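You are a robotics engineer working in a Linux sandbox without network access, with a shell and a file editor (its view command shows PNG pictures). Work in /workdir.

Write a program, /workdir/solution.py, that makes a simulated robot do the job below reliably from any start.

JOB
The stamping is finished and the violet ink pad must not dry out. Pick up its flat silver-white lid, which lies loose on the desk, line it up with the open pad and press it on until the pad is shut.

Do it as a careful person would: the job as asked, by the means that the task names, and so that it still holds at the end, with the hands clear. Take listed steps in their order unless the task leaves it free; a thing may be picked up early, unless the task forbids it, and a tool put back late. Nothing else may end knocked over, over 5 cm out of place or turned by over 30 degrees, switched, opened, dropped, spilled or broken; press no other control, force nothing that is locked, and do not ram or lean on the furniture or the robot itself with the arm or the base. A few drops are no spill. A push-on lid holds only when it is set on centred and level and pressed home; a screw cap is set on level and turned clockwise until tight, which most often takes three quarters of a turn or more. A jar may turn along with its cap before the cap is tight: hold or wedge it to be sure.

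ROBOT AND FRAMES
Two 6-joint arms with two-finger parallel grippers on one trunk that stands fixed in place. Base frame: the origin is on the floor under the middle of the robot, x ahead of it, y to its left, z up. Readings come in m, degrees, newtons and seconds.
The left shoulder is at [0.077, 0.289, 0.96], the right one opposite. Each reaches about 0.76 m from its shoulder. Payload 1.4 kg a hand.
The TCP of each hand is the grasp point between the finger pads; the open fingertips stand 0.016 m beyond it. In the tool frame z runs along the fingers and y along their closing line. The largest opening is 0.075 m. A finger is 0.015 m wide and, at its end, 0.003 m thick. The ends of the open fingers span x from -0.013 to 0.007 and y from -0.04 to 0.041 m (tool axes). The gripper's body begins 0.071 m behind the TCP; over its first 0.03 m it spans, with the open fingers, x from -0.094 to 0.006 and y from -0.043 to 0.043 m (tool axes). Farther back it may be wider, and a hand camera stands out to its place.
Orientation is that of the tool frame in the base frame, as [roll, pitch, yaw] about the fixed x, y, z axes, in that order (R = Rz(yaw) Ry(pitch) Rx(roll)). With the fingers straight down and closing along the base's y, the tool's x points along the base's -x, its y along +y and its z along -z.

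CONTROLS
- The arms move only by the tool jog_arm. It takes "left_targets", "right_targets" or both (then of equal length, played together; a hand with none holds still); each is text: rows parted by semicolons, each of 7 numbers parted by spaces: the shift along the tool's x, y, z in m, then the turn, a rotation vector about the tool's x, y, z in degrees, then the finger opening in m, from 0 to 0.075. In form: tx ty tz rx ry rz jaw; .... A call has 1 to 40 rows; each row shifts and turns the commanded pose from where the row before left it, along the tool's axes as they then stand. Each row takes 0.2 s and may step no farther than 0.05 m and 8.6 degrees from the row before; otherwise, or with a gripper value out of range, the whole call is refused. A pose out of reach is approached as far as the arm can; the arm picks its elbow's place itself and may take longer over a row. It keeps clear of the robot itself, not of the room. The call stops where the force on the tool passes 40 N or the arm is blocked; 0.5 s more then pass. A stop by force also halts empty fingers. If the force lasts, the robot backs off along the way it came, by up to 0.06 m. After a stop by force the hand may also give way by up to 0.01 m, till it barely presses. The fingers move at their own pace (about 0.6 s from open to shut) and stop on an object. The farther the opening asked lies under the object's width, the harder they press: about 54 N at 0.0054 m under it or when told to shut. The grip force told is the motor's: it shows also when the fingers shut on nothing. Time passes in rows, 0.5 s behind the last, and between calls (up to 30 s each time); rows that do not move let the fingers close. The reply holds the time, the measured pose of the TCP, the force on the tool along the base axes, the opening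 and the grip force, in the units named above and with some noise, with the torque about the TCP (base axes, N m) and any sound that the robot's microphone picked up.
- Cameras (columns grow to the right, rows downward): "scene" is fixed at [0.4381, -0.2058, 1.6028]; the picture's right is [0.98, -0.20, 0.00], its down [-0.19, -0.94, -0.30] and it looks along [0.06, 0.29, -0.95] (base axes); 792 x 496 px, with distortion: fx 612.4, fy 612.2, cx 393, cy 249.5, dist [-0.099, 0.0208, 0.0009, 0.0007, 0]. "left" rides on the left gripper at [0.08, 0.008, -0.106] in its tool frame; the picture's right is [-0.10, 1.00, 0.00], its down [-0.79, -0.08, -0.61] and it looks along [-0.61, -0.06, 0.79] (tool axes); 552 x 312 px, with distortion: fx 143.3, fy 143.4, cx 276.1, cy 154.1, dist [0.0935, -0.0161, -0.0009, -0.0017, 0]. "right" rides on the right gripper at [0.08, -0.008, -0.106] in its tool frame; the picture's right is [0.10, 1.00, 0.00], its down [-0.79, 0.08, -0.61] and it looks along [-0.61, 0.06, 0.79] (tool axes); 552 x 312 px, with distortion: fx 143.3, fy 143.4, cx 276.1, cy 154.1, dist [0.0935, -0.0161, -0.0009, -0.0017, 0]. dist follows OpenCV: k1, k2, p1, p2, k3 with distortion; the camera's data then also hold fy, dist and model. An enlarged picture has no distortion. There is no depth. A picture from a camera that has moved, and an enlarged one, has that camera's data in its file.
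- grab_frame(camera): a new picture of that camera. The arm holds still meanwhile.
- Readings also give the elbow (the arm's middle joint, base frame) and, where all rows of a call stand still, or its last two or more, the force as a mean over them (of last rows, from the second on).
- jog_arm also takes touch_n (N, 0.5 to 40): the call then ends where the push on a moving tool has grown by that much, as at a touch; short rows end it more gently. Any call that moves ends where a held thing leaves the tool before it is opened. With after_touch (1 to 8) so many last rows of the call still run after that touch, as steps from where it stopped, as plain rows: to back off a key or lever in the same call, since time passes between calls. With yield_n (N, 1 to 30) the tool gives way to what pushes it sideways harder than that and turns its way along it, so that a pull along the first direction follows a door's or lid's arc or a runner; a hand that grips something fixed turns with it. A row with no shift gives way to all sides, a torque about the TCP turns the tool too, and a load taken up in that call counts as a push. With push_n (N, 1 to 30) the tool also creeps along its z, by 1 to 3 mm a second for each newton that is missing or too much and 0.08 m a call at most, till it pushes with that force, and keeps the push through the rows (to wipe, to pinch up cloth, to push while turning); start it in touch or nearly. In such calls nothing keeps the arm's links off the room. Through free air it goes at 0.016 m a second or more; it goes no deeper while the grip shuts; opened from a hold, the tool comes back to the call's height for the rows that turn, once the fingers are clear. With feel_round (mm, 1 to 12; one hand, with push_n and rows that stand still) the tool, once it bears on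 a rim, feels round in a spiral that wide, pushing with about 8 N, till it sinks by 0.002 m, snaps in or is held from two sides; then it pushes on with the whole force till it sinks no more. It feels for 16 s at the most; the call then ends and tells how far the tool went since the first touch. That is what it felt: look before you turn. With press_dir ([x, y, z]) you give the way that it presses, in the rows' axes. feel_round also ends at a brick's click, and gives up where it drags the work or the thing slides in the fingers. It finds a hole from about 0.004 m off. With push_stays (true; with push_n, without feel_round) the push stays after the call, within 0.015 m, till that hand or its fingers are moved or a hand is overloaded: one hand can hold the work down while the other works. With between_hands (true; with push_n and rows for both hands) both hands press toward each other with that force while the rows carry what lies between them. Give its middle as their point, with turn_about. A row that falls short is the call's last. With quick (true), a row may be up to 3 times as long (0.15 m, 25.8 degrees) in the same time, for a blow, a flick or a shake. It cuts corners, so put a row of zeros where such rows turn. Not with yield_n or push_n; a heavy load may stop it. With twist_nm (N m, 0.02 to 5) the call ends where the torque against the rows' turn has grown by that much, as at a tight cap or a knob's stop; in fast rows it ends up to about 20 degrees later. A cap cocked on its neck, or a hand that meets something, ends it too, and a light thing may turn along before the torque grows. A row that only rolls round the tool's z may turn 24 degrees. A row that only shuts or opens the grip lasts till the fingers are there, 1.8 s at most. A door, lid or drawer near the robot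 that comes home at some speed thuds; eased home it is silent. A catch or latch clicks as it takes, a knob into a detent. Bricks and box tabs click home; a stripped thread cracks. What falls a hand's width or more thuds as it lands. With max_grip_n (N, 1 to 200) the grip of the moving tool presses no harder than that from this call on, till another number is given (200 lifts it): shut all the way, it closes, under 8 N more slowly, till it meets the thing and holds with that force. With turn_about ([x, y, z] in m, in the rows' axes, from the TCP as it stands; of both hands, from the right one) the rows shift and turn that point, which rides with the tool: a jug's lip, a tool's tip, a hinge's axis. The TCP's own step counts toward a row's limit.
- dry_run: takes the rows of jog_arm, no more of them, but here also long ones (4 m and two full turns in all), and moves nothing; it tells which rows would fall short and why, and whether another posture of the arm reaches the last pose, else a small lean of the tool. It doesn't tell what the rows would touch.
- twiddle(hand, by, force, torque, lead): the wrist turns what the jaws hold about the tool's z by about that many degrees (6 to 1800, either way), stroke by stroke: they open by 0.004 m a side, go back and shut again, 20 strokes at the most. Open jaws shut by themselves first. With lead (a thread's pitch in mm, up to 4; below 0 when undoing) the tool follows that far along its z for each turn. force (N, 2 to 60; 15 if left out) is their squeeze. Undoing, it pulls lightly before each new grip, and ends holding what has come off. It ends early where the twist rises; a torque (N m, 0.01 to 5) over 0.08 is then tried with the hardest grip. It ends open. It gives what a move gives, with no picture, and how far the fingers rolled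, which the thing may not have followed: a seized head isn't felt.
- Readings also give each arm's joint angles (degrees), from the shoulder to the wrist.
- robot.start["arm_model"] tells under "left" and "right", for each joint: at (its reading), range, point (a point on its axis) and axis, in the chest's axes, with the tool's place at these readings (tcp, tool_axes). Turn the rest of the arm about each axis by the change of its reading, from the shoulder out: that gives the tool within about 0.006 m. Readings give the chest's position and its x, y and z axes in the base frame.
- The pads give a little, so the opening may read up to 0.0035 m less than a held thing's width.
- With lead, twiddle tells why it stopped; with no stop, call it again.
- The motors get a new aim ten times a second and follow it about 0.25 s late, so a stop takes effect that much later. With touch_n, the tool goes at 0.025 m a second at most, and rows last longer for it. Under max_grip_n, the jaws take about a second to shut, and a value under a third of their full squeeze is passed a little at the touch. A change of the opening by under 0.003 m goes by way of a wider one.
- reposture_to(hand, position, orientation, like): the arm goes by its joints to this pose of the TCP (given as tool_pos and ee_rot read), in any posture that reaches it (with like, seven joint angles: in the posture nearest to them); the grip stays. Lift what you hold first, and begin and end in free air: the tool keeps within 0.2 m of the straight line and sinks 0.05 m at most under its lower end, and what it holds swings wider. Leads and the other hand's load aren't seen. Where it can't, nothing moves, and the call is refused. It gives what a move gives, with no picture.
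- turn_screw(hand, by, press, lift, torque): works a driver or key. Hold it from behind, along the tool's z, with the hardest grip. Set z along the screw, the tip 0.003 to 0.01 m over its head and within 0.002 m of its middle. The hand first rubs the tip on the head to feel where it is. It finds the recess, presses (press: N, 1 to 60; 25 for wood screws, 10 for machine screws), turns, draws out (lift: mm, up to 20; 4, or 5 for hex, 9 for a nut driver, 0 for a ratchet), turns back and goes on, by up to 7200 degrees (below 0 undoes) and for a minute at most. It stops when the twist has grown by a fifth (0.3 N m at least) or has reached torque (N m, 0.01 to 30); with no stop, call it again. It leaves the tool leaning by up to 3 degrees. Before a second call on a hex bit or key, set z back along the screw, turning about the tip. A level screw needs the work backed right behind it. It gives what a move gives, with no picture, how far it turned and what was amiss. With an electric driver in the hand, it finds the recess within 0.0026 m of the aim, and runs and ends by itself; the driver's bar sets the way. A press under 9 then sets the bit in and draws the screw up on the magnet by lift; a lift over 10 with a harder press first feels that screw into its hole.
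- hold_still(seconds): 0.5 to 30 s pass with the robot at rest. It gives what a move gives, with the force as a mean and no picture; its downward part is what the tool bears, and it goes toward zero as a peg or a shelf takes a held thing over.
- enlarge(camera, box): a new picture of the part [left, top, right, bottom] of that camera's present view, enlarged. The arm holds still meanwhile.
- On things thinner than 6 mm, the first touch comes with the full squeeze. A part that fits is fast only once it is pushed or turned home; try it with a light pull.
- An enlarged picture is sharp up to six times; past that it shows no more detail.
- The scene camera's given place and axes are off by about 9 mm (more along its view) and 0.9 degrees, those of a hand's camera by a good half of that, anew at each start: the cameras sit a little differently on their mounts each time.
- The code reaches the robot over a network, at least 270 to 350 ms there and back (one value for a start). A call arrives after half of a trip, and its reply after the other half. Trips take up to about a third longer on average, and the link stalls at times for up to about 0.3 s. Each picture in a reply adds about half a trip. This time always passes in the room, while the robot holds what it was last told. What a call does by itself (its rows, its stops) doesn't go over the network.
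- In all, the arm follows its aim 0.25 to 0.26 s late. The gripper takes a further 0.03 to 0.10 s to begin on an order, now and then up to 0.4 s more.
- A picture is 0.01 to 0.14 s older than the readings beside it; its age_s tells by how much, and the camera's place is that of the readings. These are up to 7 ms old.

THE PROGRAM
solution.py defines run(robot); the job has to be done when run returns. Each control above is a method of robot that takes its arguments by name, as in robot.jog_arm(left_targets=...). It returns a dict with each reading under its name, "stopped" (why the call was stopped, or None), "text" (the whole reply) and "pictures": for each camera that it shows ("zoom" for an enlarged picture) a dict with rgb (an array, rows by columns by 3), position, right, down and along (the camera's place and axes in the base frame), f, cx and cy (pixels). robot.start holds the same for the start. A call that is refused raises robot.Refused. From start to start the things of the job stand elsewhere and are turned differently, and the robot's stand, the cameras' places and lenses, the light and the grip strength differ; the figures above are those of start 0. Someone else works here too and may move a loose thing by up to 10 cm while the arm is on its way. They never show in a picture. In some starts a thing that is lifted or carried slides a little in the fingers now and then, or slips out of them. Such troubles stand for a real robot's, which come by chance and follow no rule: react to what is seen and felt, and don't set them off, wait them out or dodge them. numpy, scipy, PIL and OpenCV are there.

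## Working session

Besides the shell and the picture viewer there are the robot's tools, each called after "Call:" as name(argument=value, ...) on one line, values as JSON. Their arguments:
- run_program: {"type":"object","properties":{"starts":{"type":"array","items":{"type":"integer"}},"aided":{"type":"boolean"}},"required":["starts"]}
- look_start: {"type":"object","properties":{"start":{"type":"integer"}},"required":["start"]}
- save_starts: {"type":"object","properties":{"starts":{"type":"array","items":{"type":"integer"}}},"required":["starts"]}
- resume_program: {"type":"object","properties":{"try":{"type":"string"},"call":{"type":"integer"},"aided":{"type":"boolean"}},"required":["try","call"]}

Start 0 reads:
time: 0.0
left_tool_pos: [0.315, 0.1091, 0.9852]
left_ee_rot: [-179.4, 0.2, -179.7]
left_force: [0.2, -0.4, 0.1]
left_moment: [-0.04, 0.0, -0.02]
left_finger_gap: 0.075
left_grip_force: 0.0
left_joint angles: [32.3, 17.7, 0.0, 82.8, 78.9, 89.6, 32.7]
left_elbow: [0.145, 0.2459, 1.211]
right_tool_pos: [0.2895, -0.1642, 0.9984]
right_ee_rot: [179.5, 0.1, -179.8]
right_force: [-0.3, 0.4, 0.2]
right_moment: [0.0, -0.01, 0.01]
right_finger_gap: 0.075
right_grip_force: 0.0
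right_joint angles: [26.2, 7.0, 0.0, 93.0, 79.7, 89.6, 26.0]
right_elbow: [0.1072, -0.2771, 1.2221]
chest position: [0.0001, -0.0002, 0.9601]
chest axes: [[1.0, -0.0002, 0.0], [0.0002, 1.0, 0.0], [0.0, 0.0, 1.0]]
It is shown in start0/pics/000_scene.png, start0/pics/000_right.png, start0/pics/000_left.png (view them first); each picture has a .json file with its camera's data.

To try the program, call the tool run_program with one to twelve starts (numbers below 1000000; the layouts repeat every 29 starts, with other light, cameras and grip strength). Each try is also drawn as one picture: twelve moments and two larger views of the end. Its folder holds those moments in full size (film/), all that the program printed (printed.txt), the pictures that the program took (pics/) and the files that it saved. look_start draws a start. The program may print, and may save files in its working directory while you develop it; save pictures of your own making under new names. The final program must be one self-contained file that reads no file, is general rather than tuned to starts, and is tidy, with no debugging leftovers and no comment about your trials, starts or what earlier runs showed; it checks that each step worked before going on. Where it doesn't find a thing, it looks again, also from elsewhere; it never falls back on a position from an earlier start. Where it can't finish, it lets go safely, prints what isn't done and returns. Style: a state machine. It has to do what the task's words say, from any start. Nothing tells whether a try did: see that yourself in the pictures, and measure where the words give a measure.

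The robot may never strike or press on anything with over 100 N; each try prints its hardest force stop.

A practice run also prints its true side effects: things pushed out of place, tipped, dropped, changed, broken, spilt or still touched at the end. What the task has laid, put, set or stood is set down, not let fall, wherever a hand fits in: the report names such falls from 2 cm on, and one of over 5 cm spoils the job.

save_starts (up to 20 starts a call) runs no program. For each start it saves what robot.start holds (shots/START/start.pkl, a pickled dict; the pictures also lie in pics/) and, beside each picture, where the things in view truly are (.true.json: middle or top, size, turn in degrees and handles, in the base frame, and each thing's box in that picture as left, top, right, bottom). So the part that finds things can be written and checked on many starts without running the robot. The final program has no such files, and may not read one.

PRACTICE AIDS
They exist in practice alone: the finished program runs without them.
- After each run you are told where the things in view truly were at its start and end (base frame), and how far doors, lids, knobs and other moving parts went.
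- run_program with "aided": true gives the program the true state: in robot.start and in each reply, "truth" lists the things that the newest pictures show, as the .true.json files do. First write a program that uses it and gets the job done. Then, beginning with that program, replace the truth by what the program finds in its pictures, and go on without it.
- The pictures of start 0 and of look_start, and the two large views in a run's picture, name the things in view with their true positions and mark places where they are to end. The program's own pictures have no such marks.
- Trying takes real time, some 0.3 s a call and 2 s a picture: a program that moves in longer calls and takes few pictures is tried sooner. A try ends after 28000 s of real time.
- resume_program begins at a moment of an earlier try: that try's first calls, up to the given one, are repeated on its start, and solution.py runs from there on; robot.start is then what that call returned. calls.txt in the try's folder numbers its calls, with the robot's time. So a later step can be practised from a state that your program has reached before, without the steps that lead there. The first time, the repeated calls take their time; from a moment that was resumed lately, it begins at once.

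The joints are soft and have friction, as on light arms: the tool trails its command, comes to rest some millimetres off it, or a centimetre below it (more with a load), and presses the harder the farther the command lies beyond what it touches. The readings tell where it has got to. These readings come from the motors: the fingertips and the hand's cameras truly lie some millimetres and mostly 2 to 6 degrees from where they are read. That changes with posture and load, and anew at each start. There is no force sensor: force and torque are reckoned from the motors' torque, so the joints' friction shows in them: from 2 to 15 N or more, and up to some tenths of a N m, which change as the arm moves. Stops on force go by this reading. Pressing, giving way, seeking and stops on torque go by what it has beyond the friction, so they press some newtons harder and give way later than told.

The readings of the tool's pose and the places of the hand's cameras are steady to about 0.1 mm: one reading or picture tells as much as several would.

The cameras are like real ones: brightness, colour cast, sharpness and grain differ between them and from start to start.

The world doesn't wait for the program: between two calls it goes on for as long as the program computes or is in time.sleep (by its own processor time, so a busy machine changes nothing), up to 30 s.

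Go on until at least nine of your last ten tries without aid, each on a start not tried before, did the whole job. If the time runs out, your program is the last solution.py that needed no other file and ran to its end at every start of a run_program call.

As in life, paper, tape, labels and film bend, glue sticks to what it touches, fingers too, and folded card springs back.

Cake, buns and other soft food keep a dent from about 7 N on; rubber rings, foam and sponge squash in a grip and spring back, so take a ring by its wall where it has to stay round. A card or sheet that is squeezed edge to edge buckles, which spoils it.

```bash
cd /workdir; ls -laR . | head -50; for f in start0/pics/*.json; do echo $f; cat $f; echo; done; nproc; python3 -c "import cv2, scipy, numpy; print(cv2.__version__, scipy.__version__, numpy.__version__)"
```

```text
.:
total 16
drwxr-xr-x  4 agent agent 4096 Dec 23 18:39 .
drwxr-xr-x 22 root  root  4096 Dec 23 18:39 ..
drwxr-xr-x  2 agent agent 4096 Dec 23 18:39 pics
drwxr-xr-x  3 agent agent 4096 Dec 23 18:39 start0

./pics:
total 8
drwxr-xr-x 2 agent agent 4096 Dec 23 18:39 .
drwxr-xr-x 4 agent agent 4096 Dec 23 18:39 ..

./start0:
total 12
drwxr-xr-x 3 agent agent 4096 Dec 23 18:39 .
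drwxr-xr-x 4 agent agent 4096 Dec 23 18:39 ..
drwxr-xr-x 2 agent agent 4096 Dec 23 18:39 pics

./start0/pics:
total 900
drwxr-xr-x 2 agent agent   4096 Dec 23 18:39 .
drwxr-xr-x 3 agent agent   4096 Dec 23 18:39 ..
-rw-r--r-- 1 agent agent    279 Jan  1  1970 000_left.json
-rw-r--r-- 1 agent agent 215054 Jan  1  1970 000_left.png
-rw-r--r-- 1 agent agent    278 Jan  1  1970 000_right.json
-rw-r--r-- 1 agent agent 237098 Jan  1  1970 000_right.png
-rw-r--r-- 1 agent agent    275 Jan  1  1970 000_scene.json
-rw-r--r-- 1 agent agent 444330 Jan  1  1970 000_scene.png
start0/pics/000_left.json
{"position": [0.2343, 0.1192, 1.0905], "right": [0.0931, 0.9956, -0.0103], "down": [0.784, -0.0669, 0.6172], "along": [0.6138, -0.0656, -0.7868], "f": 143.3, "cx": 276.1, "cy": 154.1, "fy": 143.4, "dist": [0.0935, -0.0161, -0.0009, -0.0017, 0], "model": "radial", "age_s": 0.029}
start0/pics/000_right.json
{"position": [0.2096, -0.1747, 1.1038], "right": [-0.0996, 0.995, 0.0082], "down": [0.7848, 0.0735, 0.6153], "along": [0.6116, 0.0677, -0.7882], "f": 143.3, "cx": 276.1, "cy": 154.1, "fy": 143.4, "dist": [0.0935, -0.0161, -0.0009, -0.0017, 0], "model": "radial", "age_s": 0.042}
start0/pics/000_scene.json
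{"position": [0.4381, -0.2058, 1.6028], "right": [0.9805, -0.1967, 0.0], "down": [-0.1877, -0.9358, -0.2985], "along": [0.0587, 0.2927, -0.9544], "f": 612.4, "cx": 393.0, "cy": 249.5, "fy": 612.2, "dist": [-0.099, 0.0208, 0.0009, 0.0007, 0], "model": "radial", "age_s": 0.11}
2
4.12.0 1.16.1 2.3.5
```

View /workdir/start0/pics/000_scene.png

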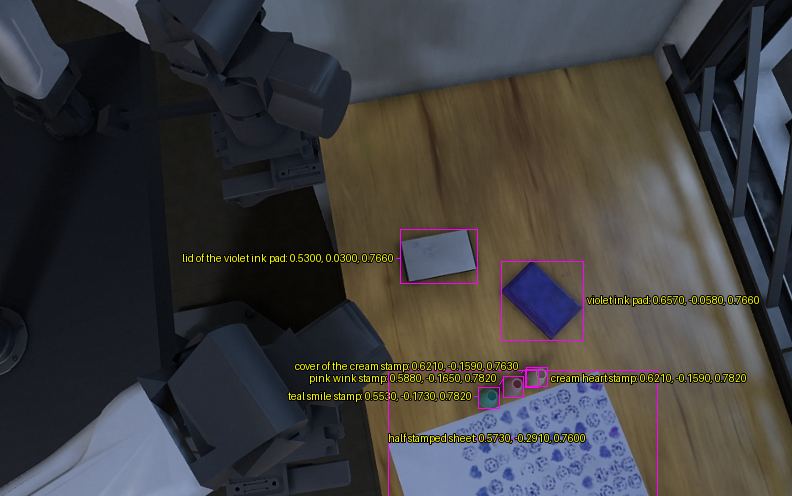

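View /workdir/start0/pics/000_right.png

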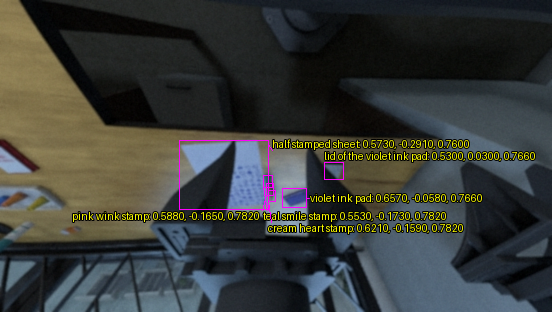

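View /workdir/start0/pics/000_left.png

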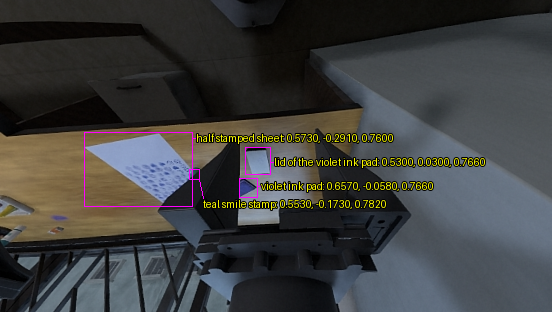

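Call:
save_starts(starts=[0,1,2,3,4,5,6,7,8,9,10,11,12,13,14,15,16,17,18,19])

```text
shots/0: start.pkl, pics/000_scene.true.json, pics/000_right.true.json, pics/000_left.true.json
shots/1: start.pkl, pics/000_scene.true.json, pics/000_right.true.json, pics/000_left.true.json
shots/2: start.pkl, pics/000_scene.true.json, pics/000_right.true.json, pics/000_left.true.json
shots/3: start.pkl, pics/000_scene.true.json, pics/000_right.true.json, pics/000_left.true.json
shots/4: start.pkl, pics/000_scene.true.json, pics/000_right.true.json, pics/000_left.true.json
shots/5: start.pkl, pics/000_scene.true.json, pics/000_right.true.json, pics/000_left.true.json
shots/6: start.pkl, pics/000_scene.true.json, pics/000_right.true.json, pics/000_left.true.json
shots/7: start.pkl, pics/000_scene.true.json, pics/000_right.true.json, pics/000_left.true.json
shots/8: start.pkl, pics/000_scene.true.json, pics/000_right.true.json, pics/000_left.true.json
shots/9: start.pkl, pics/000_scene.true.json, pics/000_right.true.json, pics/000_left.true.json
shots/10: start.pkl, pics/000_scene.true.json, pics/000_right.true.json, pics/000_left.true.json
shots/11: start.pkl, pics/000_scene.true.json, pics/000_right.true.json, pics/000_left.true.json
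shots/12: start.pkl, pics/000_scene.true.json, pics/000_right.true.json, pics/000_left.true.json
shots/13: start.pkl, pics/000_scene.true.json, pics/000_right.true.json, pics/000_left.true.json
shots/14: start.pkl, pics/000_scene.true.json, pics/000_right.true.json, pics/000_left.true.json
shots/15: start.pkl, pics/000_scene.true.json, pics/000_right.true.json, pics/000_left.true.json
shots/16: start.pkl, pics/000_scene.true.json, pics/000_right.true.json, pics/000_left.true.json
shots/17: start.pkl, pics/000_scene.true.json, pics/000_right.true.json, pics/000_left.true.json
shots/18: start.pkl, pics/000_scene.true.json, pics/000_right.true.json, pics/000_left.true.json
shots/19: start.pkl, pics/000_scene.true.json, pics/000_right.true.json, pics/000_left.true.json
```

```bash
cd /workdir; ls shots/0 shots/0/pics; cat shots/0/pics/000_scene.true.json; echo; python3 -c "
import pickle
d=pickle.load(open('shots/0/start.pkl','rb'))
for k,v in d.items():
    if k=='pictures':
        for c,p in v.items(): print(c,{kk:(vv if kk!='rgb' else vv.shape) for kk,vv in p.items()})
    else: print(k,':',v)
"
```

```text
shots/0:
pics
start.pkl

shots/0/pics:
000_left.json
000_left.png
000_left.true.json
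000_right.json
000_right.png
000_right.true.json
000_scene.json
000_scene.png
000_scene.true.json
{"time_s": 0.0, "things": [{"name": "violet ink pad", "centre": [0.657, -0.058, 0.766], "size": [0.064, 0.095, 0.012], "yaw": 33.0, "tilt": 0, "foot_top_z": [0.76, 0.772], "box": [501, 261, 583, 340]}, {"name": "lid of the violet ink pad", "centre": [0.53, 0.03, 0.766], "size": [0.06, 0.099, 0.012], "yaw": -90.0, "tilt": 0, "foot_top_z": [0.76, 0.772], "box": [400, 229, 477, 283]}, {"name": "teal smile stamp", "centre": [0.553, -0.173, 0.782], "size": [0.026, 0.025, 0.04], "yaw": -90.0, "tilt": 0, "foot_top_z": [0.762, 0.802], "box": [478, 387, 499, 408]}, {"name": "pink wink stamp", "centre": [0.588, -0.165, 0.782], "size": [0.026, 0.025, 0.04], "yaw": -50.0, "tilt": 0, "foot_top_z": [0.762, 0.802], "box": [503, 376, 523, 397]}, {"name": "half stamped sheet", "centre": [0.573, -0.291, 0.76], "corners": [[0.734, -0.377, 0.76], [0.708, -0.169, 0.761], [0.413, -0.205, 0.76], [0.439, -0.414, 0.76]], "top_z": 0.761, "own_corners": [[0.413, -0.205, 0.76], [0.439, -0.414, 0.76], [0.734, -0.377, 0.76], [0.708, -0.169, 0.761]], "lies_open": 1.0, "box": [388, 370, 657, 512]}, {"name": "cream heart stamp", "centre": [0.621, -0.159, 0.782], "size": [0.026, 0.025, 0.04], "yaw": -100.0, "tilt": 0, "foot_top_z": [0.762, 0.802], "box": [526, 367, 547, 386]}, {"name": "cover of the cream stamp", "centre": [0.621, -0.159, 0.763], "size": [0.026, 0.026, 0.006], "yaw": -100.0, "tilt": 0, "foot_top_z": [0.76, 0.766], "box": [525, 369, 538, 387]}]}
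stopped : None
text : time: 0.0
left_tool_pos: [0.315, 0.1091, 0.9852]
left_ee_rot: [-179.4, 0.2, -179.7]
left_force: [0.2, -0.4, 0.1]
left_moment: [-0.04, 0.0, -0.02]
left_finger_gap: 0.075
left_grip_force: 0.0
left_joint angles: [32.3, 17.7, 0.0, 82.8, 78.9, 89.6, 32.7]
left_elbow: [0.145, 0.2459, 1.211]
right_tool_pos: [0.2895, -0.1642, 0.9984]
right_ee_rot: [179.5, 0.1, -179.8]
right_force: [-0.3, 0.4, 0.2]
right_moment: [0.0, -0.01, 0.01]
right_finger_gap: 0.075
right_grip_force: 0.0
right_joint angles: [26.2, 7.0, 0.0, 93.0, 79.7, 89.6, 26.0]
right_elbow: [0.1072, -0.2771, 1.2221]
chest position: [0.0001, -0.0002, 0.9601]
chest axes: [[1.0, -0.0002, 0.0], [0.0002, 1.0, 0.0], [0.0, 0.0, 1.0]]
time : 0.0
left_tool_pos : [0.315, 0.1091, 0.9852]
left_ee_rot : [-179.4, 0.2, -179.7]
left_force : [0.2, -0.4, 0.1]
left_moment : [-0.04, 0.0, -0.02]
left_finger_gap : 0.075
left_grip_force : 0.0
left_joint angles : [32.3, 17.7, 0.0, 82.8, 78.9, 89.6, 32.7]
left_elbow : [0.145, 0.2459, 1.211]
right_tool_pos : [0.2895, -0.1642, 0.9984]
right_ee_rot : [179.5, 0.1, -179.8]
right_force : [-0.3, 0.4, 0.2]
right_moment : [0.0, -0.01, 0.01]
right_finger_gap : 0.075
right_grip_force : 0.0
right_joint angles : [26.2, 7.0, 0.0, 93.0, 79.7, 89.6, 26.0]
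right_elbow : [0.1072, -0.2771, 1.2221]
chest position : [0.0001, -0.0002, 0.9601]
chest axes : [[1.0, -0.0002, 0.0], [0.0002, 1.0, 0.0], [0.0, 0.0, 1.0]]
scene {'position': array([ 0.4381, -0.2058,  1.6028]), 'right': array([ 0.9805, -0.1967,  0.    ]), 'down': array([-0.1877, -0.9358, -0.2985]), 'along': array([ 0.0587,  0.2927, -0.9544]), 'f': 612.4, 'cx': 393.0, 'cy': 249.5, 'fy': 612.2, 'dist': array([-0.099 ,  0.0208,  0.0009,  0.0007,  0.    ]), 'model': 'radial', 'age_s': 0.11, 'rgb': (496, 792, 3)}
right {'position': array([ 0.2096, -0.1747,  1.1038]), 'right': array([-0.0996,  0.995 ,  0.0082]), 'down': array([0.7848, 0.0735, 0.6153]), 'along': array([ 0.6116,  0.0677, -0.7882]), 'f': 143.3, 'cx': 276.1, 'cy': 154.1, 'fy': 143.4, 'dist': array([ 0.0935, -0.0161, -0.0009, -0.0017,  0.    ]), 'model': 'radial', 'age_s': 0.042, 'rgb': (312, 552, 3)}
left {'position': array([0.2343, 0.1192, 1.0905]), 'right': array([ 0.0931,  0.9956, -0.0103]), 'down': array([ 0.784 , -0.0669,  0.6172]), 'along': array([ 0.6138, -0.0656, -0.7868]), 'f': 143.3, 'cx': 276.1, 'cy': 154.1, 'fy': 143.4, 'dist': array([ 0.0935, -0.0161, -0.0009, -0.0017,  0.    ]), 'model': 'radial', 'age_s': 0.029, 'rgb': (312, 552, 3)}
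arm_model : {'left': {'at': [32.35, 17.71, 0.0, 82.84, 78.93, 89.64, 32.67], 'range': [[-148.0, 173.0], [-88.0, 118.0], [0.0, 0.0], [2.0, 175.0], [-88.0, 88.0], [2.0, 178.0], [-118.0, 118.0]], 'point': [[0.06, 0.3, -0.0409], [0.0769, 0.2893, 0.0], [0.0769, 0.2893, 0.0], [0.1447, 0.2463, 0.2515], [0.3575, 0.1116, 0.2656], [0.3914, 0.0901, 0.192], [0.3582, 0.1109, 0.1563]], 'axis': [[0.0, 0.0, -1.0], [0.5351, 0.8448, 0.0], [0.0, 0.0, 0.0], [0.5351, 0.8448, 0.0], [0.5351, 0.8448, 0.0], [0.8448, -0.5351, 0.0091], [-0.0044, 0.0102, 0.9999]], 'slides': [False, False, False, False, False, False, False], 'tcp': [0.3148, 0.1093, 0.0252], 'tool_axes': [[-1.0, -0.0055, -0.0043], [-0.0055, 0.9999, -0.0102], [0.0044, -0.0102, -0.9999]]}, 'right': {'at': [26.16, 7.04, 0.0, 92.97, 79.66, 89.58, 25.98], 'range': [[-148.0, 173.0], [-88.0, 118.0], [0.0, 0.0], [2.0, 175.0], [-88.0, 88.0], [2.0, 178.0], [-118.0, 118.0]], 'point': [[0.06, -0.3, -0.0409], [0.0779, -0.2912, 0.0], [0.0779, -0.2912, 0.0], [0.107, -0.2769, 0.262], [0.3329, -0.1659, 0.2785], [0.3687, -0.1483, 0.2048], [0.3334, -0.1654, 0.1692]], 'axis': [[0.0, 0.0, 1.0], [-0.4409, 0.8976, 0.0], [0.0, 0.0, 0.0], [-0.4409, 0.8976, 0.0], [-0.4409, 0.8976, 0.0], [-0.8975, -0.4409, -0.0059], [0.0021, 0.0091, -1.0]], 'slides': [False, False, False, False, False, False, False], 'tcp': [0.2896, -0.1644, 0.0382], 'tool_axes': [[-1.0, -0.0032, -0.0021], [-0.0033, 1.0, 0.0091], [0.0021, 0.0091, -1.0]]}}
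```

Call:
save_starts(starts=[20,21,22,23,24,25,26,27,28,29,30,31,32,33,34,35,36,37,38,39])

```text
shots/20: start.pkl, pics/000_scene.true.json, pics/000_right.true.json, pics/000_left.true.json
shots/21: start.pkl, pics/000_scene.true.json, pics/000_right.true.json, pics/000_left.true.json
shots/22: start.pkl, pics/000_scene.true.json, pics/000_right.true.json, pics/000_left.true.json
shots/23: start.pkl, pics/000_scene.true.json, pics/000_right.true.json, pics/000_left.true.json
shots/24: start.pkl, pics/000_scene.true.json, pics/000_right.true.json, pics/000_left.true.json
shots/25: start.pkl, pics/000_scene.true.json, pics/000_right.true.json, pics/000_left.true.json
shots/26: start.pkl, pics/000_scene.true.json, pics/000_right.true.json, pics/000_left.true.json
shots/27: start.pkl, pics/000_scene.true.json, pics/000_right.true.json, pics/000_left.true.json
shots/28: start.pkl, pics/000_scene.true.json, pics/000_right.true.json, pics/000_left.true.json
shots/29: start.pkl, pics/000_scene.true.json, pics/000_right.true.json, pics/000_left.true.json
shots/30: start.pkl, pics/000_scene.true.json, pics/000_right.true.json, pics/000_left.true.json
shots/31: start.pkl, pics/000_scene.true.json, pics/000_right.true.json, pics/000_left.true.json
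shots/32: start.pkl, pics/000_scene.true.json, pics/000_right.true.json, pics/000_left.true.json
shots/33: start.pkl, pics/000_scene.true.json, pics/000_right.true.json, pics/000_left.true.json
shots/34: start.pkl, pics/000_scene.true.json, pics/000_right.true.json, pics/000_left.true.json
shots/35: start.pkl, pics/000_scene.true.json, pics/000_right.true.json, pics/000_left.true.json
shots/36: start.pkl, pics/000_scene.true.json, pics/000_right.true.json, pics/000_left.true.json
shots/37: start.pkl, pics/000_scene.true.json, pics/000_right.true.json, pics/000_left.true.json
shots/38: start.pkl, pics/000_scene.true.json, pics/000_right.true.json, pics/000_left.true.json
shots/39: start.pkl, pics/000_scene.true.json, pics/000_right.true.json, pics/000_left.true.json
```

```bash
cd /workdir; cat > summ.py <<'E'
import json,pickle,glob,os,numpy as np
for s in sorted(int(x) for x in os.listdir('shots')):
    d=pickle.load(open(f'shots/{s}/start.pkl','rb'))
    th={}
    for c in ['left','right','scene']:
        for t in json.load(open(f'shots/{s}/pics/000_{c}.true.json'))['things']: th[t['name']]=t
    sc={t['name'] for t in json.load(open(f'shots/{s}/pics/000_scene.true.json'))['things']}
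    p=th.get('violet ink pad');l=th.get('lid of the violet ink pad')
    print(s,'pad',p['centre'],p['size'],p['yaw'],p['name'] in sc,'| lid',l['centre'],l['size'],l['yaw'],l['tilt'],l['name'] in sc,'| cam',d['pictures']['scene']['position'],d['chest position'], d['left_tool_pos'],d['right_tool_pos'])
    print('     ',[k for k in th if 'violet' not in k])
E
python3 summ.py
```

```text
0 pad [0.657, -0.058, 0.766] [0.064, 0.095, 0.012] 33.0 True | lid [0.53, 0.03, 0.766] [0.06, 0.099, 0.012] -90.0 0 True | cam [ 0.4381 -0.2058  1.6028] [0.0001, -0.0002, 0.9601] [0.315, 0.1091, 0.9852] [0.2895, -0.1642, 0.9984]
      ['teal smile stamp', 'pink wink stamp', 'half stamped sheet', 'cream heart stamp', 'cover of the cream stamp']
1 pad [0.412, -0.052, 0.766] [0.064, 0.095, 0.012] -120.0 True | lid [0.48, 0.08, 0.766] [0.06, 0.099, 0.012] -90.0 0 True | cam [0.1275 0.1399 1.5843] [0.0001, 0.0, 0.96] [0.3675, 0.2194, 0.9293] [0.3158, -0.1031, 0.9292]
      ['teal smile stamp', 'cover of the teal stamp', 'pink wink stamp', 'cover of the pink stamp', 'cream heart stamp', 'half stamped sheet', 'cover of the cream stamp']
2 pad [0.493, -0.014, 0.766] [0.064, 0.095, 0.012] 87.0 True | lid [0.48, 0.08, 0.766] [0.06, 0.099, 0.012] -90.0 0 True | cam [ 0.409  -0.0194  1.5767] [-0.0001, 0.0, 0.9601] [0.356, 0.1698, 0.9294] [0.304, -0.1359, 0.9706]
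      ['teal smile stamp', 'cover of the teal stamp', 'pink wink stamp', 'cover of the pink stamp', 'half stamped sheet', 'cream heart stamp', 'cover of the cream stamp']
3 pad [0.377, -0.003, 0.766] [0.064, 0.095, 0.012] -90.0 True | lid [0.48, 0.08, 0.766] [0.06, 0.099, 0.012] -90.0 0 True | cam [0.0497 0.1302 1.9031] [0.0, -0.0001, 0.9601] [0.3366, 0.2094, 0.951] [0.3148, -0.1119, 0.983]
      ['teal smile stamp', 'cover of the teal stamp', 'pink wink stamp', 'cover of the pink stamp', 'cream heart stamp', 'half stamped sheet', 'cover of the cream stamp']
4 pad [0.54, -0.07, 0.766] [0.064, 0.095, 0.012] 158.0 True | lid [0.48, 0.03, 0.766] [0.06, 0.099, 0.012] -90.0 0 True | cam [0.1847 0.0156 1.5891] [-0.0002, 0.0, 0.9599] [0.3543, 0.1744, 0.9297] [0.2972, -0.1487, 1.0161]
      ['teal smile stamp', 'cover of the teal stamp', 'pink wink stamp', 'cover of the pink stamp', 'cream heart stamp', 'half stamped sheet', 'cover of the cream stamp']
5 pad [0.607, -0.078, 0.766] [0.064, 0.095, 0.012] 94.0 True | lid [0.53, 0.03, 0.766] [0.06, 0.099, 0.012] -90.0 0 True | cam [ 0.2564 -0.0052  1.5832] [0.0001, -0.0001, 0.9599] [0.3716, 0.1325, 0.929] [0.3636, -0.1515, 0.9291]
      ['teal smile stamp', 'cover of the teal stamp', 'pink wink stamp', 'cover of the pink stamp', 'cream heart stamp', 'half stamped sheet']
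6 pad [0.57, -0.017, 0.766] [0.064, 0.095, 0.012] -105.0 True | lid [0.53, 0.08, 0.766] [0.06, 0.099, 0.012] -90.0 0 True | cam [0.19   0.0658 1.9003] [0.0, -0.0, 0.9601] [0.361, 0.1611, 0.9541] [0.3593, -0.1613, 0.9292]
      ['teal smile stamp', 'cover of the teal stamp', 'pink wink stamp', 'half stamped sheet', 'cover of the pink stamp', 'cream heart stamp']
7 pad [0.418, -0.048, 0.766] [0.064, 0.095, 0.012] 28.0 True | lid [0.48, 0.08, 0.766] [0.06, 0.099, 0.012] -90.0 0 True | cam [0.182  0.0279 1.5755] [-0.0001, 0.0001, 0.96] [0.3024, 0.1399, 1.0156] [0.3171, -0.1013, 0.9652]
      ['teal smile stamp', 'pink wink stamp', 'cream heart stamp', 'half stamped sheet']
8 pad [0.413, -0.049, 0.766] [0.064, 0.095, 0.012] 60.0 True | lid [0.48, 0.08, 0.766] [0.06, 0.099, 0.012] -90.0 0 True | cam [0.1021 0.1052 1.5659] [-0.0001, 0.0001, 0.9599] [0.3513, 0.1786, 0.9295] [0.2564, -0.0947, 1.0113]
      ['teal smile stamp', 'cover of the teal stamp', 'pink wink stamp', 'cover of the pink stamp', 'cream heart stamp', 'half stamped sheet', 'cover of the cream stamp']
9 pad [0.491, 0.008, 0.766] [0.064, 0.095, 0.012] 49.0 True | lid [0.53, 0.13, 0.766] [0.06, 0.099, 0.012] -90.0 0 True | cam [0.2586 0.1229 1.5669] [-0.0001, 0.0, 0.96] [0.3518, 0.1787, 0.9652] [0.3176, -0.0944, 0.93]
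      ['teal smile stamp', 'cover of the teal stamp', 'pink wink stamp', 'cover of the pink stamp', 'half stamped sheet', 'cream heart stamp', 'cover of the cream stamp']
10 pad [0.535, -0.032, 0.766] [0.064, 0.095, 0.012] -85.0 True | lid [0.48, 0.08, 0.766] [0.06, 0.099, 0.012] -90.0 0 True | cam [0.19   0.0738 1.5612] [0.0001, 0.0, 0.96] [0.2959, 0.1522, 0.9707] [0.3125, -0.1133, 0.9612]
      ['teal smile stamp', 'cover of the teal stamp', 'pink wink stamp', 'cover of the pink stamp', 'cream heart stamp', 'half stamped sheet', 'cover of the cream stamp']
11 pad [0.504, -0.02, 0.766] [0.064, 0.095, 0.012] 77.0 True | lid [0.48, 0.08, 0.766] [0.06, 0.099, 0.012] -90.0 0 True | cam [0.1622 0.0704 1.5505] [0.0001, 0.0002, 0.9601] [0.2956, 0.1518, 1.0163] [0.2604, -0.0815, 1.0133]
      ['teal smile stamp', 'pink wink stamp', 'cream heart stamp', 'half stamped sheet']
12 pad [0.541, -0.01, 0.766] [0.064, 0.095, 0.012] -107.0 True | lid [0.48, 0.08, 0.766] [0.06, 0.099, 0.012] -90.0 0 True | cam [0.1849 0.0354 1.5571] [-0.0, 0.0001, 0.96] [0.2933, 0.1596, 1.0109] [0.305, -0.1353, 0.9715]
      ['teal smile stamp', 'cover of the teal stamp', 'pink wink stamp', 'cover of the pink stamp', 'half stamped sheet', 'cream heart stamp', 'cover of the cream stamp']
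13 pad [0.473, -0.007, 0.766] [0.064, 0.095, 0.012] -167.0 True | lid [0.53, 0.13, 0.766] [0.06, 0.099, 0.012] -90.0 0 True | cam [0.2821 0.076  1.5789] [0.0, -0.0, 0.9601] [0.351, 0.1804, 0.9651] [0.3177, -0.0977, 0.9294]
      ['teal smile stamp', 'cover of the teal stamp', 'pink wink stamp', 'cover of the pink stamp', 'half stamped sheet', 'cream heart stamp', 'cover of the cream stamp']
14 pad [0.539, -0.027, 0.766] [0.064, 0.095, 0.012] -50.0 True | lid [0.48, 0.08, 0.766] [0.06, 0.099, 0.012] -90.0 0 True | cam [ 0.1574 -0.0876  1.5459] [0.0, -0.0001, 0.9599] [0.3007, 0.1445, 0.9762] [0.3633, -0.1537, 0.9295]
      ['teal smile stamp', 'cover of the teal stamp', 'pink wink stamp', 'half stamped sheet', 'cream heart stamp']
15 pad [0.436, -0.056, 0.766] [0.064, 0.095, 0.012] -13.0 True | lid [0.48, 0.08, 0.766] [0.06, 0.099, 0.012] -90.0 0 True | cam [0.1906 0.1128 1.5648] [0.0, -0.0001, 0.9599] [0.2993, 0.1467, 0.9841] [0.3026, -0.1396, 0.9693]
      ['teal smile stamp', 'cover of the teal stamp', 'pink wink stamp', 'cover of the pink stamp', 'half stamped sheet', 'cream heart stamp', 'cover of the cream stamp']
16 pad [0.493, 0.0, 0.766] [0.064, 0.095, 0.012] 79.0 True | lid [0.53, 0.13, 0.766] [0.06, 0.099, 0.012] -90.0 0 True | cam [0.1698 0.0856 1.5411] [-0.0001, -0.0002, 0.9601] [0.2773, 0.1848, 1.0124] [0.3164, -0.0975, 0.9299]
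      ['teal smile stamp', 'cover of the teal stamp', 'pink wink stamp', 'cover of the pink stamp', 'half stamped sheet', 'cream heart stamp', 'cover of the cream stamp']
17 pad [0.595, -0.026, 0.766] [0.064, 0.095, 0.012] -88.0 True | lid [0.48, 0.08, 0.766] [0.06, 0.099, 0.012] -90.0 0 True | cam [ 0.1832 -0.0286  1.5686] [0.0, -0.0, 0.9601] [0.3609, 0.1599, 0.93] [0.3091, -0.1274, 0.9636]
      ['teal smile stamp', 'cover of the teal stamp', 'pink wink stamp', 'cover of the pink stamp', 'half stamped sheet', 'cream heart stamp', 'cover of the cream stamp']
18 pad [0.437, -0.053, 0.766] [0.064, 0.095, 0.012] 68.0 True | lid [0.53, 0.08, 0.766] [0.06, 0.099, 0.012] -90.0 0 True | cam [0.3218 0.1003 1.5839] [-0.0002, 0.0001, 0.9599] [0.3631, 0.1531, 0.9295] [0.3188, -0.0966, 0.9295]
      ['teal smile stamp', 'cover of the teal stamp', 'pink wink stamp', 'cover of the pink stamp', 'half stamped sheet', 'cream heart stamp', 'cover of the cream stamp']
19 pad [0.442, -0.058, 0.766] [0.064, 0.095, 0.012] -127.0 True | lid [0.53, 0.08, 0.766] [0.06, 0.099, 0.012] -90.0 0 True | cam [0.23   0.1529 1.5697] [0.0001, -0.0001, 0.9599] [0.3554, 0.1702, 0.9293] [0.3073, -0.1299, 1.0076]
      ['teal smile stamp', 'cover of the teal stamp', 'pink wink stamp', 'cover of the pink stamp', 'half stamped sheet', 'cream heart stamp', 'cover of the cream stamp']
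20 pad [0.488, -0.058, 0.766] [0.064, 0.095, 0.012] 83.0 True | lid [0.53, 0.08, 0.766] [0.06, 0.099, 0.012] -90.0 0 True | cam [0.1719 0.0536 1.5587] [0.0001, 0.0, 0.9602] [0.3451, 0.1935, 0.9514] [0.3009, -0.1445, 0.9968]
      ['teal smile stamp', 'cover of the teal stamp', 'pink wink stamp', 'cover of the pink stamp', 'half stamped sheet', 'cream heart stamp', 'cover of the cream stamp']
21 pad [0.554, -0.016, 0.766] [0.064, 0.095, 0.012] -76.0 True | lid [0.53, 0.08, 0.766] [0.06, 0.099, 0.012] -90.0 0 True | cam [ 0.1958 -0.0398  1.5328] [0.0, -0.0, 0.96] [0.3103, 0.1248, 0.9507] [0.3132, -0.1136, 0.9913]
      ['teal smile stamp', 'pink wink stamp', 'half stamped sheet', 'cream heart stamp']
22 pad [0.572, -0.029, 0.766] [0.064, 0.095, 0.012] 100.0 True | lid [0.58, 0.08, 0.766] [0.06, 0.099, 0.012] -90.0 0 True | cam [0.2807 0.0199 1.5796] [-0.0001, 0.0001, 0.96] [0.3365, 0.2075, 0.9289] [0.301, -0.1409, 1.0008]
      ['teal smile stamp', 'cover of the teal stamp', 'pink wink stamp', 'cover of the pink stamp', 'half stamped sheet', 'cream heart stamp', 'cover of the cream stamp']
23 pad [0.431, -0.07, 0.766] [0.064, 0.095, 0.012] -173.0 True | lid [0.53, 0.03, 0.766] [0.06, 0.099, 0.012] -90.0 0 True | cam [ 0.1622 -0.0516  1.5679] [0.0, -0.0001, 0.96] [0.3174, 0.1028, 0.9706] [0.2876, -0.1696, 0.9851]
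      ['teal smile stamp', 'cover of the teal stamp', 'pink wink stamp', 'cover of the pink stamp', 'half stamped sheet', 'cream heart stamp', 'cover of the cream stamp']
24 pad [0.506, -0.087, 0.766] [0.064, 0.095, 0.012] -156.0 True | lid [0.58, 0.03, 0.766] [0.06, 0.099, 0.012] -90.0 0 True | cam [0.2704 0.0628 1.5611] [-0.0001, -0.0001, 0.96] [0.3092, 0.1268, 0.9758] [0.3459, -0.1904, 0.9291]
      ['teal smile stamp', 'cover of the teal stamp', 'pink wink stamp', 'cover of the pink stamp', 'half stamped sheet', 'cream heart stamp', 'cover of the cream stamp']
25 pad [0.539, -0.027, 0.766] [0.064, 0.095, 0.012] -117.0 True | lid [0.53, 0.08, 0.766] [0.06, 0.099, 0.012] -90.0 0 True | cam [ 0.271  -0.044   1.9266] [0.0001, 0.0001, 0.96] [0.3541, 0.1761, 0.9295] [0.3132, -0.1146, 0.9941]
      ['teal smile stamp', 'cover of the teal stamp', 'pink wink stamp', 'cover of the pink stamp', 'half stamped sheet', 'cream heart stamp']
26 pad [0.451, 0.022, 0.766] [0.064, 0.095, 0.012] 99.0 True | lid [0.53, 0.13, 0.766] [0.06, 0.099, 0.012] -90.0 0 True | cam [0.3191 0.0025 1.5848] [-0.0, -0.0003, 0.9599] [0.3375, 0.2045, 0.9715] [0.3197, -0.0914, 0.9297]
      ['teal smile stamp', 'cover of the teal stamp', 'pink wink stamp', 'cover of the pink stamp', 'half stamped sheet', 'cream heart stamp', 'cover of the cream stamp']
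27 pad [0.428, -0.042, 0.766] [0.064, 0.095, 0.012] 93.0 True | lid [0.53, 0.08, 0.766] [0.06, 0.099, 0.012] -90.0 0 True | cam [0.4714 0.1205 1.5797] [-0.0002, -0.0, 0.96] [0.2571, 0.0934, 1.0067] [0.3112, -0.1164, 0.9933]
      ['teal smile stamp', 'cover of the teal stamp', 'pink wink stamp', 'cover of the pink stamp', 'half stamped sheet', 'cream heart stamp', 'cover of the cream stamp']
28 pad [0.52, -0.022, 0.766] [0.064, 0.095, 0.012] 84.0 True | lid [0.48, 0.08, 0.766] [0.06, 0.099, 0.012] -90.0 0 True | cam [ 0.297  -0.0434  1.7013] [-0.0001, 0.0001, 0.9602] [0.3368, 0.2015, 0.9785] [0.2702, -0.4494, 0.9977]
      ['half stamped sheet', 'teal smile stamp', 'cover of the teal stamp', 'pink wink stamp', 'lid of the red ink pad', 'cream heart stamp', 'red ink pad']
29 pad [0.657, -0.058, 0.766] [0.064, 0.095, 0.012] 33.0 True | lid [0.53, 0.03, 0.766] [0.06, 0.099, 0.012] -90.0 0 True | cam [ 0.2825 -0.1311  1.5893] [-0.0001, -0.0001, 0.9598] [0.3649, 0.1531, 0.9299] [0.3467, -0.1879, 0.9291]
      ['teal smile stamp', 'cover of the teal stamp', 'pink wink stamp', 'cover of the pink stamp', 'half stamped sheet', 'cream heart stamp', 'cover of the cream stamp']
30 pad [0.412, -0.052, 0.766] [0.064, 0.095, 0.012] -120.0 True | lid [0.48, 0.08, 0.766] [0.06, 0.099, 0.012] -90.0 0 True | cam [ 0.1818 -0.0913  1.5753] [0.0002, -0.0001, 0.9599] [0.3068, 0.1244, 0.9708] [0.3606, -0.1563, 0.9291]
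      ['teal smile stamp', 'cover of the teal stamp', 'pink wink stamp', 'half stamped sheet', 'cream heart stamp']
31 pad [0.493, -0.013, 0.766] [0.064, 0.095, 0.012] 87.0 True | lid [0.48, 0.08, 0.766] [0.06, 0.099, 0.012] -90.0 0 True | cam [0.0803 0.1382 1.8877] [-0.0001, -0.0001, 0.96] [0.2834, 0.1753, 1.0033] [0.319, -0.088, 0.9543]
      ['teal smile stamp', 'pink wink stamp', 'cream heart stamp', 'half stamped sheet']
32 pad [0.377, -0.003, 0.766] [0.064, 0.095, 0.012] -90.0 True | lid [0.48, 0.08, 0.766] [0.06, 0.099, 0.012] -90.0 0 True | cam [0.1077 0.1188 1.5571] [0.0, 0.0001, 0.96] [0.2975, 0.1492, 1.0124] [0.3179, -0.1035, 0.9528]
      ['teal smile stamp', 'pink wink stamp', 'cream heart stamp', 'half stamped sheet', 'cover of the cream stamp']
33 pad [0.54, -0.07, 0.766] [0.064, 0.095, 0.012] 158.0 True | lid [0.48, 0.03, 0.766] [0.06, 0.099, 0.012] -90.0 0 True | cam [ 0.1871 -0.0429  1.5734] [-0.0, 0.0, 0.96] [0.3176, 0.1019, 0.9856] [0.3023, -0.1396, 0.9836]
      ['teal smile stamp', 'pink wink stamp', 'cream heart stamp', 'half stamped sheet']
34 pad [0.607, -0.078, 0.766] [0.064, 0.095, 0.012] 94.0 True | lid [0.53, 0.03, 0.766] [0.06, 0.099, 0.012] -90.0 0 True | cam [ 0.1929 -0.0452  1.5503] [0.0001, 0.0, 0.9602] [0.3645, 0.1559, 0.9514] [0.3923, -0.2145, 0.9288]
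      ['teal smile stamp', 'cover of the teal stamp', 'pink wink stamp', 'half stamped sheet', 'cover of the pink stamp', 'cream heart stamp', 'cover of the cream stamp']
35 pad [0.57, -0.017, 0.766] [0.064, 0.095, 0.012] -105.0 True | lid [0.53, 0.08, 0.766] [0.06, 0.099, 0.012] -90.0 0 True | cam [ 0.2163 -0.0943  1.5357] [0.0, 0.0001, 0.9601] [0.3022, 0.1429, 0.982] [0.3564, -0.1676, 0.9293]
      ['teal smile stamp', 'pink wink stamp', 'half stamped sheet', 'cover of the pink stamp', 'cream heart stamp', 'cover of the cream stamp']
36 pad [0.418, -0.048, 0.766] [0.064, 0.095, 0.012] 28.0 True | lid [0.48, 0.08, 0.766] [0.06, 0.099, 0.012] -90.0 0 True | cam [ 0.3034 -0.1355  1.7061] [-0.0001, -0.0001, 0.96] [0.3129, 0.1143, 0.9865] [0.3347, -0.5133, 0.9305]
      ['lid of the red ink pad', 'red ink pad', 'teal smile stamp', 'half stamped sheet', 'cover of the teal stamp', 'pink wink stamp', 'cover of the pink stamp', 'cream heart stamp', 'cover of the cream stamp', 'lid of the green ink pad', 'green ink pad', 'yellow star stamp', 'cover of the yellow stamp']
37 pad [0.413, -0.049, 0.766] [0.064, 0.095, 0.012] 60.0 True | lid [0.48, 0.08, 0.766] [0.06, 0.099, 0.012] -90.0 0 True | cam [0.5373 0.0145 1.5539] [0.0, 0.0, 0.9599] [0.3107, 0.1188, 0.9999] [0.3181, -0.0993, 0.9296]
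      ['teal smile stamp', 'pink wink stamp', 'cream heart stamp', 'half stamped sheet']
38 pad [0.491, 0.008, 0.766] [0.064, 0.095, 0.012] 49.0 True | lid [0.53, 0.13, 0.766] [0.06, 0.099, 0.012] -90.0 0 True | cam [0.2291 0.1857 1.5834] [-0.0, 0.0001, 0.96] [0.3875, 0.2421, 0.9293] [0.2638, -0.0594, 0.9556]
      ['teal smile stamp', 'cover of the teal stamp', 'pink wink stamp', 'cover of the pink stamp', 'half stamped sheet', 'cream heart stamp', 'cover of the cream stamp']
39 pad [0.535, -0.032, 0.766] [0.064, 0.095, 0.012] -85.0 True | lid [0.48, 0.08, 0.766] [0.06, 0.099, 0.012] -90.0 0 True | cam [0.2881 0.0037 1.5944] [0.0001, 0.0002, 0.96] [0.3569, 0.1672, 0.9289] [0.2544, -0.0965, 1.0087]
      ['teal smile stamp', 'cover of the teal stamp', 'pink wink stamp', 'cover of the pink stamp', 'cream heart stamp', 'cover of the cream stamp', 'half stamped sheet']
```

```bash
cd /workdir; mkdir -p mine; cat > mont.py <<'E'
import pickle,numpy as np,cv2,sys
def mont(ss,name,cam='scene',cols=3,sc=0.66):
    ims=[]
    for s in ss:
        d=pickle.load(open(f'shots/{s}/start.pkl','rb'))
        im=d['pictures'][cam]['rgb'][:,:,::-1].copy()
        im=cv2.resize(im,(int(792*sc),int(496*sc)),interpolation=cv2.INTER_AREA)
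        cv2.putText(im,str(s),(5,25),0,0.8,(0,255,255),2)
        ims.append(im)
    while len(ims)%cols: ims.append(ims[0]*0)
    cv2.imwrite(name,np.vstack([np.hstack(ims[i:i+cols]) for i in range(0,len(ims),cols)]))
mont(range(1,13),'mine/m1.png');mont(range(13,25),'mine/m2.png');mont(range(25,40),'mine/m3.png')
E
python3 mont.py
```

```text
(no output)
```

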